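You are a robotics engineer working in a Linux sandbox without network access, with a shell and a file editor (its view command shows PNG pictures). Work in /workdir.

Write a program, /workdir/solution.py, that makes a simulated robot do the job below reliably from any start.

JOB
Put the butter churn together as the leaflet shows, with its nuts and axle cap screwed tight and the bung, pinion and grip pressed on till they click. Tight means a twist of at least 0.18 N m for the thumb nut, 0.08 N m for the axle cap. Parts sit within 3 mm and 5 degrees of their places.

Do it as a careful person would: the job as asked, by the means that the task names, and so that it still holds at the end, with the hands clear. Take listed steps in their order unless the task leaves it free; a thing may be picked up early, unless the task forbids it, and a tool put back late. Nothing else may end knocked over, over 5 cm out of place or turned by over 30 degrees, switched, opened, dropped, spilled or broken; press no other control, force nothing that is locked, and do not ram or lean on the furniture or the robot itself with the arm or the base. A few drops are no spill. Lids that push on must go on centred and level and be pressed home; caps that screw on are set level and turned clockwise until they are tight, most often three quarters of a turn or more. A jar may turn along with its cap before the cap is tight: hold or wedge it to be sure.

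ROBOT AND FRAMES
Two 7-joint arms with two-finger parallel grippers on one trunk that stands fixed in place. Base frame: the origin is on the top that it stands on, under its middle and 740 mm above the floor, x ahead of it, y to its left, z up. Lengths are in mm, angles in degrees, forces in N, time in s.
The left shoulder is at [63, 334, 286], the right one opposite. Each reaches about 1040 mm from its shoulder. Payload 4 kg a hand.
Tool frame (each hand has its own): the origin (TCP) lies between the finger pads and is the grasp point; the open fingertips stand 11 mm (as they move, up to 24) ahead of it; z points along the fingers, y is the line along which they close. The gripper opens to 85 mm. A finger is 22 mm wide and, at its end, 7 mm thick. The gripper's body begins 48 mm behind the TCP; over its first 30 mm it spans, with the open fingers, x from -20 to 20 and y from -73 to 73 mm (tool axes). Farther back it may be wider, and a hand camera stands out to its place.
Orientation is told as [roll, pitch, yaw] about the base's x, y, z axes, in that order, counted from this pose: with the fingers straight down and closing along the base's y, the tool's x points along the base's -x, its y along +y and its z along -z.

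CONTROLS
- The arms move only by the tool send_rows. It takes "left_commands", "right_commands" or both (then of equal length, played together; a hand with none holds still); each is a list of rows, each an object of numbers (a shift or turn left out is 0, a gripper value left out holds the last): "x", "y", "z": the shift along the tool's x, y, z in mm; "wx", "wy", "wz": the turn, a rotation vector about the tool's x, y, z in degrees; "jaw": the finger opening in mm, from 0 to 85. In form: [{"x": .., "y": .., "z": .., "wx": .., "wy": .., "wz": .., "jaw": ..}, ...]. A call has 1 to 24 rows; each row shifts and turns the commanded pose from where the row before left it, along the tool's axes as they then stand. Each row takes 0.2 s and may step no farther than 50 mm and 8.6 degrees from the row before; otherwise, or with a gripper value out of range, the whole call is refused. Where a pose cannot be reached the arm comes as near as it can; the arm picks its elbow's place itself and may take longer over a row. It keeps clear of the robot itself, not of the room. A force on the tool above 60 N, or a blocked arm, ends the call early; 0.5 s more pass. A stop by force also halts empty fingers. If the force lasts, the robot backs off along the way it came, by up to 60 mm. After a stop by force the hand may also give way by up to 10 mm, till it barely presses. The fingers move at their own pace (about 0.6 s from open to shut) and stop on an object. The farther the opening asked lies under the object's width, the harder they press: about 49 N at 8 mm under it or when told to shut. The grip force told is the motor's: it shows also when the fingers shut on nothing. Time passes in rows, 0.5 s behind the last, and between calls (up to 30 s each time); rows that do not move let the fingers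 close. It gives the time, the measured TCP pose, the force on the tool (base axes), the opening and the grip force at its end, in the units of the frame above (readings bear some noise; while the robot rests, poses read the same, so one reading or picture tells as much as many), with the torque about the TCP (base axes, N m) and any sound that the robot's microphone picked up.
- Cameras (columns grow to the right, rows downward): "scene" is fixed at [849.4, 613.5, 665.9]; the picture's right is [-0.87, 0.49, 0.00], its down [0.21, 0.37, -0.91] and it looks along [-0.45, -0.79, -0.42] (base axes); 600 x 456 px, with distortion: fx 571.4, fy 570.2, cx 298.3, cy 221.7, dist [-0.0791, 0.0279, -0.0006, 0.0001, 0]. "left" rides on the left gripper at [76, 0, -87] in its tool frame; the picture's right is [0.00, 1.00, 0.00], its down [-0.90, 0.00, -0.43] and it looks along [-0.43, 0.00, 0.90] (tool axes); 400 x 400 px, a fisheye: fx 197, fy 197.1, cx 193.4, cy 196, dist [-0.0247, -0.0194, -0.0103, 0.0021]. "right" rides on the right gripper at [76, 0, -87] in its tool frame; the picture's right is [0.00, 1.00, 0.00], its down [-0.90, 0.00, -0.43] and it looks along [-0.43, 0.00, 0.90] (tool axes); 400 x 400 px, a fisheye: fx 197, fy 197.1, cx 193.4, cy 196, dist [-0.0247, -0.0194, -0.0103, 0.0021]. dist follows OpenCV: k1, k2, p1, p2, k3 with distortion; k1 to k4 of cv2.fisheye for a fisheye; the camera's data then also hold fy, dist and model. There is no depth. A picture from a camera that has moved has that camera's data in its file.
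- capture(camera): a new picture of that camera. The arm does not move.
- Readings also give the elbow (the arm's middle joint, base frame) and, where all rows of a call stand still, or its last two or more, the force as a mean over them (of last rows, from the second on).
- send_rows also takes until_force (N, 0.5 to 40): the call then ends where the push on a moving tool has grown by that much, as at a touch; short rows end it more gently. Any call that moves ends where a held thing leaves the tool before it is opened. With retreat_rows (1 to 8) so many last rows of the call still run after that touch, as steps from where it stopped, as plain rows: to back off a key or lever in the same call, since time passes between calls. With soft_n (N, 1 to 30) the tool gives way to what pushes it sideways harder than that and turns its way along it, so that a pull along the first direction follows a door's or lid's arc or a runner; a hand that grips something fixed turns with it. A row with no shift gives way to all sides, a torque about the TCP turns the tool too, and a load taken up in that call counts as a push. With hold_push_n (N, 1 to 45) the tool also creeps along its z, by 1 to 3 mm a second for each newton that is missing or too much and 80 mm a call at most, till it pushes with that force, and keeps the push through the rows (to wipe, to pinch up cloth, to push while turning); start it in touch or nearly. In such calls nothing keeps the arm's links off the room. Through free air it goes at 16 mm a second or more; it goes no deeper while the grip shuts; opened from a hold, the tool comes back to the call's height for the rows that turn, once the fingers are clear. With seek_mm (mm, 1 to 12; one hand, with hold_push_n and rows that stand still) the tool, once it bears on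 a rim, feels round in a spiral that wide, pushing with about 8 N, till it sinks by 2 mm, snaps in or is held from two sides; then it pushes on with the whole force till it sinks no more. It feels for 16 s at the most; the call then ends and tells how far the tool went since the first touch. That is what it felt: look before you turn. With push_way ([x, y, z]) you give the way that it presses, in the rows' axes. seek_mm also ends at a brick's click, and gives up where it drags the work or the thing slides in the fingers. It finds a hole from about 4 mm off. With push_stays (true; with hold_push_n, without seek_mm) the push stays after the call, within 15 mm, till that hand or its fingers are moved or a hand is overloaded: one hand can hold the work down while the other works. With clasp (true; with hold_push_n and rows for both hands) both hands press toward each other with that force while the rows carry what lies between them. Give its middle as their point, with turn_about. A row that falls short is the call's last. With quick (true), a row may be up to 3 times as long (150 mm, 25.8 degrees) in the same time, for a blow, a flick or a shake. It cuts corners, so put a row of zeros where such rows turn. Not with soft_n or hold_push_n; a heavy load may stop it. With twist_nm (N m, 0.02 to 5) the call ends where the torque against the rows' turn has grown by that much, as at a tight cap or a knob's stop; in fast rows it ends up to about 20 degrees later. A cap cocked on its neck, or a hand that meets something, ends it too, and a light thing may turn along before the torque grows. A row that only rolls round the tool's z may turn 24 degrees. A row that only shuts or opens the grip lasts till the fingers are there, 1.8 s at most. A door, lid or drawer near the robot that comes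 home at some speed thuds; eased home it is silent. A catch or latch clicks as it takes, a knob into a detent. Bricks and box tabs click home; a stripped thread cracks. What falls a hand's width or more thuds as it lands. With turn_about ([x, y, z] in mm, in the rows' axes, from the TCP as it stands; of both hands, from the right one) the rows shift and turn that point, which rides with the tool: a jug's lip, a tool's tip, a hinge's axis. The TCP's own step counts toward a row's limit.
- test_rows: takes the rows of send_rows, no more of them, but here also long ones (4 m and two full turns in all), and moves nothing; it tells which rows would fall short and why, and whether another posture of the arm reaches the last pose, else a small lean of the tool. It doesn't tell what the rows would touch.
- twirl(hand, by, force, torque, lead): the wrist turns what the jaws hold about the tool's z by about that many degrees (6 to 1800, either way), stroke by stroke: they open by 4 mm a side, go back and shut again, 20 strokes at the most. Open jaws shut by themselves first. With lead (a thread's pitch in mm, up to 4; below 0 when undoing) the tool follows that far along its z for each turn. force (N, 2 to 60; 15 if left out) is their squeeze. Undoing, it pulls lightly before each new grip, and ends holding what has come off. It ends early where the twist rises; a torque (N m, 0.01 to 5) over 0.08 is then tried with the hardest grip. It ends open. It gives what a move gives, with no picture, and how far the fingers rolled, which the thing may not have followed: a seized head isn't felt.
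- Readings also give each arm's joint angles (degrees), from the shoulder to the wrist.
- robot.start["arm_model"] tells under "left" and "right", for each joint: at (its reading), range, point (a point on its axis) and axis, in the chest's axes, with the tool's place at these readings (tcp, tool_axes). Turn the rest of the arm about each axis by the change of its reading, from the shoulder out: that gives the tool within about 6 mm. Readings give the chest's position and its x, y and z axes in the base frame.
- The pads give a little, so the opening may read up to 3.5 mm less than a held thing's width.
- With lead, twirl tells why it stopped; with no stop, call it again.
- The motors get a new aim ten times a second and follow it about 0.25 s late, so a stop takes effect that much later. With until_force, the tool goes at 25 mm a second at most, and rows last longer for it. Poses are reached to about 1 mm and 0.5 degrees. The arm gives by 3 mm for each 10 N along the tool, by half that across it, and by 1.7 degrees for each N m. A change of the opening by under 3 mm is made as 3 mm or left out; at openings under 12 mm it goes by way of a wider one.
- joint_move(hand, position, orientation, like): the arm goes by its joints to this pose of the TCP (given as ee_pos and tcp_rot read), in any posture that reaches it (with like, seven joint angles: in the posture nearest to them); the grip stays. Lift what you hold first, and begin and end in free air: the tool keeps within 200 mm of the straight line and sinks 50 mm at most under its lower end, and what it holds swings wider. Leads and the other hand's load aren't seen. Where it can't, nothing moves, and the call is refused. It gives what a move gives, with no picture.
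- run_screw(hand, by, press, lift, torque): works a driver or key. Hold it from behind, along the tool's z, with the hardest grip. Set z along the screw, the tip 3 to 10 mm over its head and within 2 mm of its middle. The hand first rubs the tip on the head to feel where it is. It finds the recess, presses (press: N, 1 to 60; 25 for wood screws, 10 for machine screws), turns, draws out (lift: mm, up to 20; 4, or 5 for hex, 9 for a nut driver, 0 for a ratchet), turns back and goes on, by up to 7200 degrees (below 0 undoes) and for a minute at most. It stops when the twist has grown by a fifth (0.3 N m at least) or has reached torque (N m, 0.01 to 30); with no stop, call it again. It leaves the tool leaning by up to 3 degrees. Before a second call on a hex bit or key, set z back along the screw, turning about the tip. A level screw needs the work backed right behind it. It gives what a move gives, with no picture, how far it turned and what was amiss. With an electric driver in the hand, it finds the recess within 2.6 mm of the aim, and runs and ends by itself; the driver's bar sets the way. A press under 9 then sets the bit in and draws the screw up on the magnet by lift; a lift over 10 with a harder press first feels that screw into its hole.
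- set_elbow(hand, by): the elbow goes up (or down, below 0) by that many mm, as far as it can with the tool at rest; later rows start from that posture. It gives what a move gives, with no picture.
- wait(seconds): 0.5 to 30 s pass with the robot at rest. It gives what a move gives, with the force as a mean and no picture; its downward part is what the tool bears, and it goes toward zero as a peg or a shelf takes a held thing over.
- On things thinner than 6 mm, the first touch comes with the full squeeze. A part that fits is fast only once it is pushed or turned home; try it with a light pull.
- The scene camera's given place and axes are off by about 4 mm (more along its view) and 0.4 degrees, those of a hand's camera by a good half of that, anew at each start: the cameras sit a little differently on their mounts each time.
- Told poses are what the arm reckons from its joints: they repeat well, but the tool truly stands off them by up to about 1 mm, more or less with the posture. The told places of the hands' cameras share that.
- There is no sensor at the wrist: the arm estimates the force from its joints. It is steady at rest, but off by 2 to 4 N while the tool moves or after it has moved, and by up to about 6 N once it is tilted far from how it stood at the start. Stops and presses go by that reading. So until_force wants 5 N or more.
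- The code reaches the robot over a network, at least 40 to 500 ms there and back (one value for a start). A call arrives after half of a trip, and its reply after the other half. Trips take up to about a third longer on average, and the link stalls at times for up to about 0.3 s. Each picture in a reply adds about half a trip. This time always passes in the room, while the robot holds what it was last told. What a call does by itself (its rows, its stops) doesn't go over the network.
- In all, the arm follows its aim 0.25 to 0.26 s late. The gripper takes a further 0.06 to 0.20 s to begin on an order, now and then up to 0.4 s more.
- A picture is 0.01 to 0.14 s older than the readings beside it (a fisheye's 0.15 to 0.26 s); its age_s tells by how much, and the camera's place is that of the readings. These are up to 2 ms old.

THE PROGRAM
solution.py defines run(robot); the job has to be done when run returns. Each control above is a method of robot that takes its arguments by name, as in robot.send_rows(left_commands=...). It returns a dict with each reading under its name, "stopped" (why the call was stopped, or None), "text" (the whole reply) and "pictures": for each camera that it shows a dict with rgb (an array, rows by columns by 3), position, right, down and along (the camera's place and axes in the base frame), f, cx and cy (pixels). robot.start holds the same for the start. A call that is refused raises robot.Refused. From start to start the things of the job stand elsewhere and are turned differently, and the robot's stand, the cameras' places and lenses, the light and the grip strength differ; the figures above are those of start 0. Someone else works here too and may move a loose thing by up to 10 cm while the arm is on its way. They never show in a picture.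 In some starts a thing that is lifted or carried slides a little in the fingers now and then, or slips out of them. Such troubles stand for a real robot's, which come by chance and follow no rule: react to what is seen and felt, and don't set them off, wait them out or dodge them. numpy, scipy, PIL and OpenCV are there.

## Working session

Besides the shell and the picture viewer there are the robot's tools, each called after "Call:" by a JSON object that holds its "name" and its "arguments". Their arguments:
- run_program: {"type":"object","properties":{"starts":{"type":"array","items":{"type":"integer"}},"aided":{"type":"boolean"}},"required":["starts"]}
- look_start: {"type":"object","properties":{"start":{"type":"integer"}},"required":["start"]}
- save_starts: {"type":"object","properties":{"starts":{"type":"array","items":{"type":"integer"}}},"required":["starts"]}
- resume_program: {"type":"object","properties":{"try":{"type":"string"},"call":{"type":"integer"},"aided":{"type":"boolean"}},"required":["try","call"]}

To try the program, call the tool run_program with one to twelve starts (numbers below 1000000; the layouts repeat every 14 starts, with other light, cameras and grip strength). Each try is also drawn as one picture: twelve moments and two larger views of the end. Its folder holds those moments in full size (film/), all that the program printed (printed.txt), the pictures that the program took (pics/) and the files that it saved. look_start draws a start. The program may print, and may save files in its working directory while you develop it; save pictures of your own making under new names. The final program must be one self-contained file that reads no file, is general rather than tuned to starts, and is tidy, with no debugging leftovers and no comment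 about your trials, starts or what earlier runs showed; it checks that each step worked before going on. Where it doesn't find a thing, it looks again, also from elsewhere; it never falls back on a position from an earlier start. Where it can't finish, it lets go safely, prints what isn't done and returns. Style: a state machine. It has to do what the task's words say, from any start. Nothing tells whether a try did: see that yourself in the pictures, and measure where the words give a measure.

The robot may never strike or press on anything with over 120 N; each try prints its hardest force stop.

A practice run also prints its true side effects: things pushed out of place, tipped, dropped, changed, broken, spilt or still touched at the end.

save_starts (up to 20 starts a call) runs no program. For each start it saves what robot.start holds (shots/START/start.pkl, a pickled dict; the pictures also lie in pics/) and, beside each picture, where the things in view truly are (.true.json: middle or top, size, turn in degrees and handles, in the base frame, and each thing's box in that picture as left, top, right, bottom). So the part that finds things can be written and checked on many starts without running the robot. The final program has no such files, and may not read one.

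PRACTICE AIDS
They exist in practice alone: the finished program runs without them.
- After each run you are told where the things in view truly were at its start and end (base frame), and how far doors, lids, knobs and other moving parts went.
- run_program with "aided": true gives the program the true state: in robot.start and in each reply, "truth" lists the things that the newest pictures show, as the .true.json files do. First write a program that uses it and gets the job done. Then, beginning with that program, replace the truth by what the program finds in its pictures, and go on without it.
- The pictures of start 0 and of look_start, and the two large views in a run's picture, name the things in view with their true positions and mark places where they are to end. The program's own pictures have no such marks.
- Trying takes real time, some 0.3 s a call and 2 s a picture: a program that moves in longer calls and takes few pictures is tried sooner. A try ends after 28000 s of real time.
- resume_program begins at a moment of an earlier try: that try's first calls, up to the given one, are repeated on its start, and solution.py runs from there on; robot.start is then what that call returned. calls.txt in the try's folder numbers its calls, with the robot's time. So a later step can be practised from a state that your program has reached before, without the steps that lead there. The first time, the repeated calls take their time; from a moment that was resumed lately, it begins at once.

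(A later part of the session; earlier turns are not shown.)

View /workdir/pics/m.png

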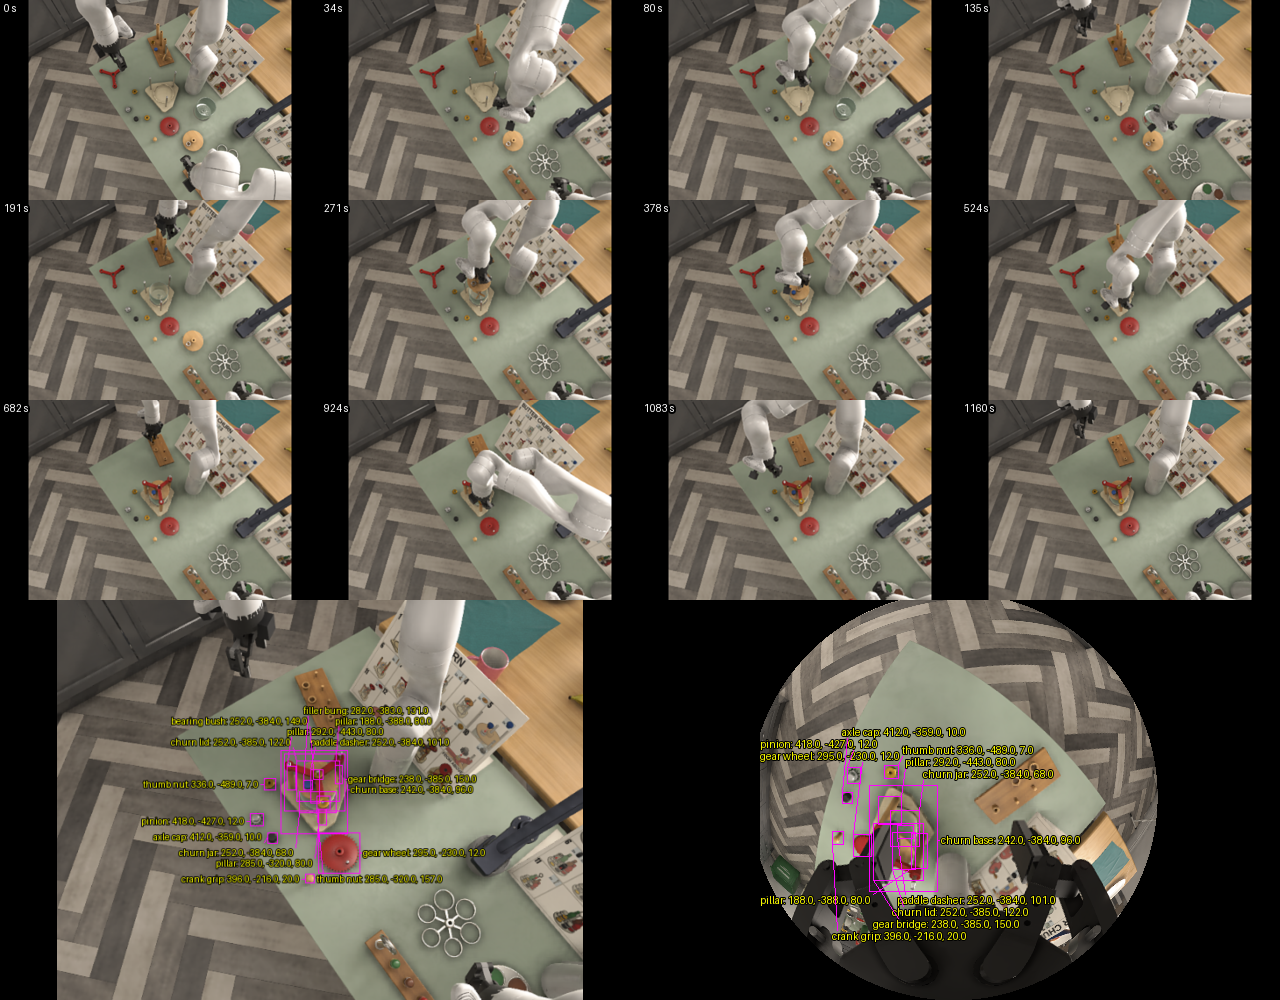

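```bash
cd /workdir && wc -l dev/src/*.py && cat dev/src/00_head.py dev/src/10_shapes.py
```

```text
   43 dev/src/00_head.py
  189 dev/src/10_shapes.py
  171 dev/src/20_sight.py
  136 dev/src/30_search.py
  180 dev/src/40_arm.py
  129 dev/src/50_plan.py
  503 dev/src/60_job.py
 1351 total
"""Puts the butter churn together as its leaflet shows.

The hand cameras find the parts by colour and measure them by fitting their outlines. A state machine takes
each step of the leaflet through find, take, place and check. Lengths are in mm, angles in degrees.
"""
import functools
import itertools
from collections import Counter
from dataclasses import dataclass, replace

import cv2
import numpy as np
from scipy import ndimage
from scipy.spatial.transform import Rotation

UP = np.array([0.0, 0.0, 1.0])


def wrap(angle):
    return (angle + 180) % 360 - 180


def unit(angle):
    return np.array([np.cos(np.radians(angle)), np.sin(np.radians(angle)), 0.0])


def bearing(vector):
    return float(np.degrees(np.arctan2(vector[1], vector[0])))


def level(point, z=0.0):
    return np.array([point[0], point[1], z], float)


def span(a, b):
    """The horizontal distance of two points."""
    return float(np.hypot(a[0] - b[0], a[1] - b[1]))


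def turn(*rotation_vector):
    return Rotation.from_rotvec(np.array(rotation_vector, float), degrees=True).as_matrix()


# ---------------------------------------------------------------- shapes

@dataclass(frozen=True)
class Drum:
    """An upright cylinder with chamfered ends. `shows` names the edges that a picture can be trusted to show:
    the t(op)'s outline, the near edge of its f(ace), the b(ottom), the s(ides) and the mouth of its h(ole)."""
    radius: float
    low: float
    high: float
    x: float = 0.0
    y: float = 0.0
    bore: float = 0.0
    chamfer: float = 0.0
    shows: str = "tfbsh"
    opaque: bool = True

    def shifted(self, x, y, z):
        return replace(self, x=self.x + x, y=self.y + y, low=self.low + z, high=self.high + z)

    def edges(self, eye, pace):
        """Points on the edges seen from `eye`, their directions, and their outward directions."""
        centre = np.array([self.x, self.y, 0.0])
        found = []
        circles = {"t": (self.radius, self.high - self.chamfer), "f": (self.radius - self.chamfer, self.high),
                   "b": (self.radius, self.low + self.chamfer), "h": (self.bore, self.high)}
        for name, (radius, z) in circles.items():
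            if name in self.shows and radius:
                angles = np.linspace(0, 2 * np.pi, max(8, int(2 * np.pi * radius / pace)), endpoint=False)
                out = np.c_[np.cos(angles), np.sin(angles), 0 * angles]
                if name in "tf":
                    out = out[(out @ (eye - centre) > self.radius) == (name == "f")]
                found.append((centre + radius * out + z * UP, np.cross(UP, out), -out if name == "h" else out))
        distance = span(eye, centre)
        if "s" in self.shows and distance > 1.5 * self.radius:
            length = self.high - self.low - 2 * self.chamfer
            count = max(1, int(length * distance / np.linalg.norm(eye - centre - self.high * UP) / pace))
            heights = self.low + self.chamfer + length * (np.arange(count) + 0.5) / count
            for side in (-1, 1):
                out = unit(bearing(eye - centre) + side * np.degrees(np.arccos(self.radius / distance)))
                points = centre + self.radius * out + np.outer(heights, UP)
                found.append((points, np.tile(UP, (count, 1)), np.tile(out, (count, 1))))
        return found

    def crossing(self, starts, ways):
        """Where the lines starts + t * ways enter and leave the footprint."""
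        offset = starts[:, :2] - (self.x, self.y)
        a = np.maximum((ways[:, :2] ** 2).sum(1), 1e-9)
        b = (offset * ways[:, :2]).sum(1)
        root = np.sqrt(np.maximum(b * b - a * ((offset ** 2).sum(1) - (self.radius - 0.3) ** 2), 0))
        return (-b - root) / a, (-b + root) / a

    def outside(self, points):
        """How far the points lie outside the footprint."""
        return np.hypot(points[:, 0] - self.x, points[:, 1] - self.y) - self.radius


@dataclass(frozen=True)
class Block:
    """An upright prism over a convex polygon (counterclockwise) with rounded corners."""
    corners: tuple
    low: float
    high: float
    rounding: float = 0.0
    shows: str = "tb"
    opaque: bool = True

    def shifted(self, x, y, z):
        return replace(self, corners=tuple((a + x, b + y) for a, b in self.corners), low=self.low + z, high=self.high + z)

    def sides(self):
        starts = np.array([level(corner) for corner in self.corners])
        ways = np.roll(starts, -1, axis=0) - starts
        lengths = np.linalg.norm(ways, axis=1)
        return starts, ways / lengths[:, None], np.cross(ways / lengths[:, None], UP), lengths

    def edges(self, eye, pace):
        found = []
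        for start, way, out, length in zip(*self.sides()):
            steps = np.arange(self.rounding + pace / 2, length - self.rounding, pace)
            for name, z in (("t", self.high), ("b", self.low)):
                if name in self.shows and len(steps):
                    points = start + np.outer(steps, way) + z * UP
                    found.append((points, np.tile(way, (len(steps), 1)), np.tile(out, (len(steps), 1))))
        return found

    def crossing(self, starts, ways):
        corners, _, outs, _ = self.sides()
        depth = (corners * outs).sum(1) - 0.3 - starts @ outs.T
        rate = ways @ outs.T + 1e-9
        return np.where(rate < 0, depth / rate, -np.inf).max(1), np.where(rate > 0, depth / rate, np.inf).min(1)

    def outside(self, points):
        corners, _, outs, _ = self.sides()
        return (points @ outs.T - (corners * outs).sum(1)).max(1)


def bar(start, end, width, low, high, **more):
    start, end = level(start), level(end)
    side = unit(bearing(end - start) + 90) * width / 2
    return Block(tuple(tuple(p[:2]) for p in (start - side, end - side, end + side, start + side)), low, high, **more)


# Each part's origin is the middle of its foot, and its x axis points to the churn's front.
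REAR_ROD, LEFT_ROD, RIGHT_ROD = (-66.0, 0.0), (36.0, 62.35), (36.0, -62.35)
FILLER, CRANK_PIN = (30.0, 0.0), (0.0, 35.0)
RACK_PILLARS = ((-14.8, -79.4), (-14.8, -27.4), (-14.8, 24.6))
RACK_DASHER = (0.0, 76.6)
PLATE = ((66.3, -84), (66.3, 84), (11, 84), (-86.3, 27), (-86.3, -27), (11, -84))

SHAPES = {
    "base": (Block(PLATE, 2.5, 18.2, rounding=12), Drum(3.85, 20, 192, *REAR_ROD, chamfer=0.8, shows="ts"),
             *(Drum(3.85, 20, 163, *rod, chamfer=0.4, shows="ts") for rod in (LEFT_ROD, RIGHT_ROD))),
    "rack": (bar((0, -104.3), (0, 104.3), 90, 0, 9.5, rounding=2),),
    "jar": (Drum(48, 0, 95, opaque=False),),
    "dasher": (Drum(3.8, 70, 149, chamfer=1, shows="ts"), Drum(35, 15, 70, shows="", opaque=False)),
    "lid": (Drum(51.2, 8, 11), Drum(11.9, 11, 25, bore=4.4, chamfer=0.5, shows="tfsh"),
            Drum(10.9, 11, 19.8, *FILLER, bore=7.3, shows="tfh")),
    "bung": (Drum(10.3, 9, 17, chamfer=0.4),),
    "pillar": (Drum(8.85, 0, 120, bore=4.4, shows="tfsh"),),
    "bridge": (Drum(14.5, 0, 11, bore=7.5), Drum(11.8, 0, 18.7, *REAR_ROD, bore=4.3),
               *(Drum(12, 0, 10, *rod, bore=4.4) for rod in (LEFT_ROD, RIGHT_ROD)),
               *(bar((0, 0), rod, 16, 0, 9.5, rounding=14) for rod in (REAR_ROD, LEFT_ROD, RIGHT_ROD))),
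    "bush": (Drum(10.9, 12.5, 18, bore=3.7),),
    "nut": (Drum(13.4, 4, 14, bore=4.1, chamfer=0.6),),
    "pinion": (Drum(9.7, 10, 23, chamfer=1.5, shows="tfs"), Drum(12.7, 0, 10, shows="tf"),
               Drum(17, 0, 10, shows="", opaque=False)),
    "wheel": (Drum(47, 0, 9, shows="tf"), Drum(10.6, 9, 17, bore=4.2, shows="tfsh"),
              Drum(3.2, 9, 24, *CRANK_PIN, shows="tfs"), Drum(51.5, 0, 9, shows="", opaque=False)),
    "cap": (Drum(11.7, -0.7, 19, chamfer=2),),
    "grip": (Drum(10.1, 27, 33, shows="ts"), Drum(6.9, 0, 16, shows="bs"), Drum(7, 16, 40, shows="t")),
}


@dataclass(eq=False)
class Body:
    """A part, and where it is believed to be."""
    kind: str
    origin: np.ndarray
    axes: np.ndarray
    solids: tuple

    @property
    def yaw(self):
        return bearing(self.axes[:, 0])

    @property
    def tilt(self):
        return float(np.degrees(np.arccos(min(self.axes[2, 2], 1.0))))

    @property
    def top(self):
        return self.origin[2] + max(solid.high for solid in self.solids)

    def at(self, spot, z=0.0):
        return self.origin + self.axes @ level(spot, z)

    def local(self, points):
        return (points - self.origin) @ self.axes

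    def hides(self, points, eye):
        starts = self.local(points)
        ways = self.local(eye) - starts
        rise = np.where(abs(ways[:, 2]) < 1e-6, 1e-6, ways[:, 2])
        hidden = np.zeros(len(points), bool)
        for solid in self.solids:
            if solid.opaque:
                enter, leave = solid.crossing(starts, ways)
                under = (solid.low + 0.3 - starts[:, 2]) / rise
                over = (solid.high - 0.3 - getattr(solid, "chamfer", 0) - starts[:, 2]) / rise
                enter = np.maximum(np.maximum(enter, np.minimum(under, over)), 0)
                hidden |= enter + 1e-4 < np.minimum(np.minimum(leave, np.maximum(under, over)), 1)
        return hidden

    def clearance(self, points):
        """How far each point lies beside or above the part."""
        points = self.local(points)
        return np.min([np.maximum(solid.outside(points), points[:, 2] - solid.high) for solid in self.solids], axis=0)


def radius_of(kind):
    """The radius of a circle about a part's origin that holds all of it."""
    return max(np.hypot(solid.x, solid.y) + solid.radius if isinstance(solid, Drum)
               else np.linalg.norm(solid.corners, axis=1).max() for solid in SHAPES[kind])


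def standing(kind, origin, yaw=0.0):
    return Body(kind, np.array(origin, float), turn(0, 0, yaw), SHAPES[kind])
```

```bash
cd /workdir && cat dev/src/40_arm.py dev/src/50_plan.py
```

```text
# ---------------------------------------------------------------- arms

CRUISE = 215.0  # Whatever hangs no lower than this passes over everything on the table.
ROW_KEYS = ("x", "y", "z", "wx", "wy", "wz")


class Trouble(Exception):
    """A step did not go as it should."""


@dataclass(frozen=True)
class Pose:
    """A place of the TCP. The heading is the way from it to the hand's camera; the lean tips the wrist that way."""
    point: np.ndarray
    heading: float
    lean: float = 0.0

    @property
    def axes(self):
        return turn(0, 0, self.heading) @ turn(180, 0, 0) @ turn(0, -self.lean, 0)

    def moved(self, shift):
        return replace(self, point=self.point + shift)

    def at_least(self, z):
        return self.moved(UP * max(z - self.point[2], 0))


class Link:
    """Calls the robot, and keeps its newest readings and whether it heard a click."""

    def __init__(self, robot):
        self.robot, self.readings, self.clicked = robot, robot.start, False

    def call(self, control, **arguments):
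        try:
            reply = getattr(self.robot, control)(**arguments)
        except self.robot.Refused as refusal:
            raise Trouble(f"{control} was refused: {refusal}") from refusal
        if control != "capture":
            self.readings = reply
            heard = [line for line in reply["text"].splitlines() if line.startswith("heard")]
            self.clicked |= any(word in line for line in heard for word in ("snap", "click"))
        return reply


class Arm:
    """One arm, with the part that it holds. `hold` is that part's origin and axes in the tool's frame."""

    def __init__(self, link, hand):
        self.link, self.hand = link, hand
        self.side = 1 if hand == "left" else -1
        self.shoulder = np.array([60.0, 330.0 * self.side, 286.0])
        self.mount = np.zeros(6)
        self.part = self.hold = self.width = None

    def read(self, name):
        return np.array(self.link.readings[f"{self.hand}_{name}"], float)

    @property
    def point(self):
        return self.read("ee_pos")

    @property
    def axes(self):
        return Rotation.from_euler("xyz", self.read("tcp_rot"), degrees=True).as_matrix() @ turn(0, 180, 0)

    @property
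    def opening(self):
        return float(self.read("grip_width"))

    @property
    def pose(self):
        about = self.azimuth(self.point) - self.side * self.read("joint angles")[6]
        heading = about + wrap(bearing(self.axes[:, 1]) + 90 - about)
        return Pose(self.point, heading, -float(np.degrees(np.arcsin(self.axes[2, 0]))))

    def azimuth(self, point):
        return bearing(point - self.shoulder)

    def around(self, azimuth, radius, z):
        return level(self.shoulder, z) + radius * unit(azimuth)

    def reaches(self, pose):
        wrist = pose.point - 309 * pose.axes[:, 2]
        roll = pose.heading - self.azimuth(pose.point)
        return 246 < np.linalg.norm(wrist - self.shoulder) < 735 and abs(roll) < 135

    def send(self, rows, **options):
        """Plays rows, and tells whether they ended early. Only a stop that was asked for is no trouble."""
        for first in range(0, len(rows), 24):
            stopped = self.link.call("send_rows", **{f"{self.hand}_commands": rows[first:first + 24]}, **options)["stopped"]
            if self.part:
                self.part.origin, self.part.axes = self.point + self.axes @ self.hold[0], self.axes @ self.hold[1]
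                if abs(self.opening - self.width) > 3 or "left the tool" in (stopped or ""):
                    lost, self.part = self.part, None
                    raise Trouble(f"the {lost.kind} slipped out of the fingers")
            if stopped and not options:
                raise Trouble(stopped)
            if stopped:
                return True
        return False

    def follow(self, poses, gain=1.0, jaw=None, **options):
        rows, point, axes = [], self.point, self.axes
        for pose in poses:
            step = np.r_[(pose.point - point) @ axes, Rotation.from_matrix(axes.T @ pose.axes).as_rotvec(degrees=True)]
            rows.append({**dict(zip(ROW_KEYS, (gain * step).tolist())), **({} if jaw is None else {"jaw": jaw})})
            point, axes = pose.point, pose.axes
        return self.send(rows, **options)

    def way(self, start, end, pace=35.0, curved=False):
        """Poses from start to end, along a line or curved round the arm's own column."""
        ends = np.array([(*pose.point, self.azimuth(pose.point), span(pose.point, self.shoulder), pose.heading, pose.lean)
                         for pose in (start, end)])
        change = ends[1] - ends[0]
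        swing = np.radians(change[3]) * ends[:, 4].max()
        length = np.linalg.norm((change[2], change[4], swing) if curved else change[:3])
        count = int(max(length / pace, np.hypot(*change[5:]) / 7.5)) + 1
        return [Pose(self.around(row[3], row[4], row[2]) if curved else row[:3], row[5], row[6])
                for row in np.linspace(*ends, count + 1)[1:]]

    def go(self, goal, pace=35.0, **options):
        return self.follow(self.way(self.pose, goal, pace), **options)

    def shift(self, vector, pace, **options):
        """Moves straight by a vector, and tells whether that ended early."""
        count = int(np.linalg.norm(vector) / pace) + 1
        return self.send([dict(zip(ROW_KEYS, (vector @ self.axes / count).tolist()))] * count, **options)

    def rise(self, height, pace=35.0):
        self.shift(UP * height, pace)

    def travel(self, goal, jaw=None):
        """Goes up, over everything, and down to the goal."""
        hang = self.point[2] - self.part.origin[2] if self.part else fingertip(0)
        start = self.pose
        up, over = start.at_least(CRUISE + hang), goal.at_least(CRUISE + hang)
        self.follow(self.way(start, up) + self.way(up, over, curved=True), jaw=jaw)
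        self.follow(self.way(self.pose, over) + self.way(over, goal, 25))

    def settle(self, goal, within=0.4):
        """Creeps up on a pose till the readings agree with it."""
        for _ in range(7):
            miss = goal.point - self.point
            askew = np.degrees(Rotation.from_matrix(self.axes.T @ goal.axes).magnitude())
            if np.hypot(*miss[:2]) < within and abs(miss[2]) < 2 * within and askew < within:
                return
            self.go(goal, 20, gain=0.6 if np.linalg.norm(miss) < 2.5 else 1.0)
        if np.linalg.norm(goal.point - self.point) > 3:
            raise Trouble(f"the {self.hand} hand does not get to {goal.point.round()}")

    def lower(self, depth, pace=2.5, force=7.0):
        """Goes straight down, and tells whether it touched something."""
        return self.shift(-UP * depth, pace, until_force=force)

    def push(self, force, rows=({},) * 5, **options):
        """Bears straight down with a force."""
        self.send(list(rows), hold_push_n=force, push_way=(-UP @ self.axes).tolist(), **options)

    def jaw(self, opening):
        self.send([{"jaw": opening}])

    def take_hold(self, part, axes):
        self.part, self.width = part, self.opening
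        self.hold = (part.origin - self.point) @ axes, axes.T @ part.axes

    def let_go(self, opening):
        self.part = None
        self.jaw(opening)

    def pose_for(self, origin, heading):
        """The pose that stands the held part upright at a place."""
        pose = Pose(origin, heading, -float(np.degrees(np.arcsin(self.hold[1][0, 2]))))
        return pose.moved(-pose.axes @ self.hold[0])

    def look(self):
        self.send([{}])
        picture = self.link.call("capture", camera=self.hand)["pictures"][self.hand]
        return Sight(picture, self.point, self.axes, self.opening, self.mount)
# ---------------------------------------------------------------- grasps and steps

@dataclass(frozen=True)
class Grasp:
    """How a part is held: the fingertips' height over its foot, the width they meet, how wide they open for it,
    and where they grip, counted along and across the heading. A keyed part is gripped square to its front."""
    tips: float
    width: float
    opening: float
    spot: tuple = (0.0, 0.0)
    keyed: bool = False

    def pose(self, origin, heading, lean=0.0):
        pad = origin + turn(0, 0, heading) @ level(self.spot, self.tips + 8)
        pose = Pose(pad, heading, lean)
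        return pose.moved(-pose.axes[:, 2] * (fingertip(self.width) - 8))

    def over(self, part, like):
        """The pose just over a part from which the hand goes down to grip it, turned like another pose."""
        heading = like.heading + wrap(part.yaw - like.heading) if self.keyed else like.heading
        return self.pose(level(part.origin, part.top + 16 - self.tips), heading, like.lean)


GRASPS = {
    "jar": Grasp(67, 5.2, 25, spot=(0, 46.3)), "dasher": Grasp(127, 7.5, 25), "lid": Grasp(12.5, 23.9, 40, keyed=True),
    "bung": Grasp(10, 20.8, 35), "pillar": Grasp(105, 17.9, 33), "bridge": Grasp(2, 16.1, 32, spot=(-30, 0), keyed=True),
    "bush": Grasp(12, 22.1, 36), "nut": Grasp(3.5, 28, 42), "pinion": Grasp(11.5, 19.5, 34),
    "wheel": Grasp(10.2, 22.1, 34, keyed=True), "cap": Grasp(6, 23.1, 38), "grip": Grasp(20, 19.5, 35),
}


@dataclass(frozen=True)
class Step:
    """A step of the leaflet: a part goes onto a spot of another. The heights are those of its foot where it first
    meets the churn, where it comes to rest, and where it is home after pressing or screwing. A part with a guide
    (part, spot, height) is first slid over that down to the height, and then draws it along to its own spot."""
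    kind: str
    onto: str
    spot: tuple
    meets: float
    rests: float
    home: float
    pressed: bool = False
    torque: float = 0.0
    leans: tuple = (0,)
    heading: float = 0.0
    guide: tuple = ()


MIDDLE, CRANK = (0.0, 0.0), (REAR_ROD[0], CRANK_PIN[1])
LEAFLET = (
    Step("jar", "base", MIDDLE, 25, 20, 20),
    Step("dasher", "jar", MIDDLE, 115, 26, 26, leans=(0, 6, 12)),
    Step("lid", "jar", MIDDLE, 175, 109, 109, guide=("dasher", MIDDLE, 126)),
    Step("bung", "lid", FILLER, 129, 129, 122, pressed=True, leans=(0, 5, 10)),
    Step("pillar", "base", REAR_ROD, 192, 20, 20, leans=(12,)),
    Step("pillar", "base", LEFT_ROD, 163, 20, 20, leans=(0, 6, 12)),
    Step("pillar", "base", RIGHT_ROD, 163, 20, 20, leans=(0, 6, 12)),
    Step("bridge", "base", MIDDLE, 192, 140, 140),
    Step("bush", "base", MIDDLE, 175, 140, 140, leans=(0, 5, 10), guide=("dasher", MIDDLE, 159)),
    Step("nut", "base", LEFT_ROD, 163, 157, 150, torque=0.3),
    Step("nut", "base", RIGHT_ROD, 163, 157, 150, torque=0.3),
    Step("pinion", "base", MIDDLE, 175, 160, 159, pressed=True),
    Step("wheel", "base", REAR_ROD, 192, 159, 159),
    Step("cap", "base", REAR_ROD, 192, 183, 178, torque=0.16),
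    Step("grip", "base", CRANK, 183, 168, 167, pressed=True, heading=-50, guide=("wheel", CRANK_PIN, 177)),
)
SOCKETS = {"dasher": (RACK_DASHER,), "pillar": RACK_PILLARS}
RACK_FOOT = {"dasher": 10, "pillar": 10, "bung": 11, "bush": 11}
WITH_PLAY = ("jar", "dasher", "lid", "bung", "wheel", "grip")
FREE_TO_TURN = ("lid", "wheel")
COLUMNS = [Body("column", np.array([60.0, y, 0.0]), np.eye(3), (Drum(56, 0, 400),)) for y in (-330, 330)]


@functools.cache
def hand_points(opening):
    """Points all over the underside of the hand, in the tool's frame."""
    tip, half = fingertip(opening), opening / 2
    slabs = [((-11, 11), (half, half + 7), tip), ((-11, 11), (half, half + 11), tip - 19),
             ((-14, 14), (half, half + 19), tip - 35), ((-20, 20), (0, half + 30), tip - 46), ((-20, 20), (0, 68), -48),
             ((45, 102), (0, 24), -66)]
    points = [box(*(np.linspace(low, high, 2 + int((high - low) / 8)) for low, high in sides), (z,)) for *sides, z in slabs]
    points += [[level(radius * unit(angle), z) for angle in range(0, 181, 10)]
               for radius, z in ((28, -80), (40, -84), (42, -112), (47, -140), (47, -175))]
    points = np.vstack(points)
    return np.vstack([points, points * (1, -1, 1)])


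def room_for(pose, opening, obstacles):
    """How near the hand comes to anything at a pose."""
    points = pose.point + hand_points(opening) @ pose.axes.T
    return min(body.clearance(points).min() for body in obstacles + COLUMNS)


def plan_grasp(arm, part, obstacles, leans):
    """The pose with the most room from which to take a part, with its cost, or None."""
    grasp, outward = GRASPS[part.kind], arm.azimuth(part.origin)
    headings = [outward + wrap(part.yaw - outward)] if grasp.keyed else outward + np.arange(-120, 121, 10)
    best = None
    for heading, lean in itertools.product(headings, leans):
        pose = grasp.pose(part.origin, heading, lean)
        room = room_for(pose, grasp.opening, obstacles)
        cost = 2 * max(12 - room, 0) + 0.02 * abs(heading - outward) + 0.5 * abs(lean)
        if arm.reaches(pose) and room > 4 and (best is None or cost < best[0]):
            best = cost, pose
    return best


def side_view(arm, point, heading):
    """A pose at a point that is turned well away from a heading, to the side that has more room."""
    poses = [Pose(point, heading + swing) for swing in (-80, 80)]
    return max(poses, key=lambda pose: min(room_for(pose, 40, []), 80) - 0.1 * abs(pose.heading - arm.azimuth(point)))


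def free_spot(part, obstacles):
    """A place on the table near the part that has room all round."""
    spots = box(np.arange(200, 431, 10), np.arange(-680, -119, 10), (0,))
    room = np.min([body.clearance(spots) - (55 if body.top > 60 else 0) for body in obstacles], axis=0)
    room -= radius_of(part.kind)
    return spots[np.argmax(np.minimum(room, 32) - 0.02 * np.linalg.norm(spots - part.origin, axis=1))]


def pull_needed(base, arm):
    """How far the base has to come forward for the arm to work upright over the rear rod and the crank pin."""
    for pull in range(0, 49):
        rod, pin = (span(base.at(np.add(spot, (pull, 0))), arm.shoulder) for spot in (REAR_ROD, CRANK))
        if rod >= 134 and pin >= 120:
            break
    return pull
```

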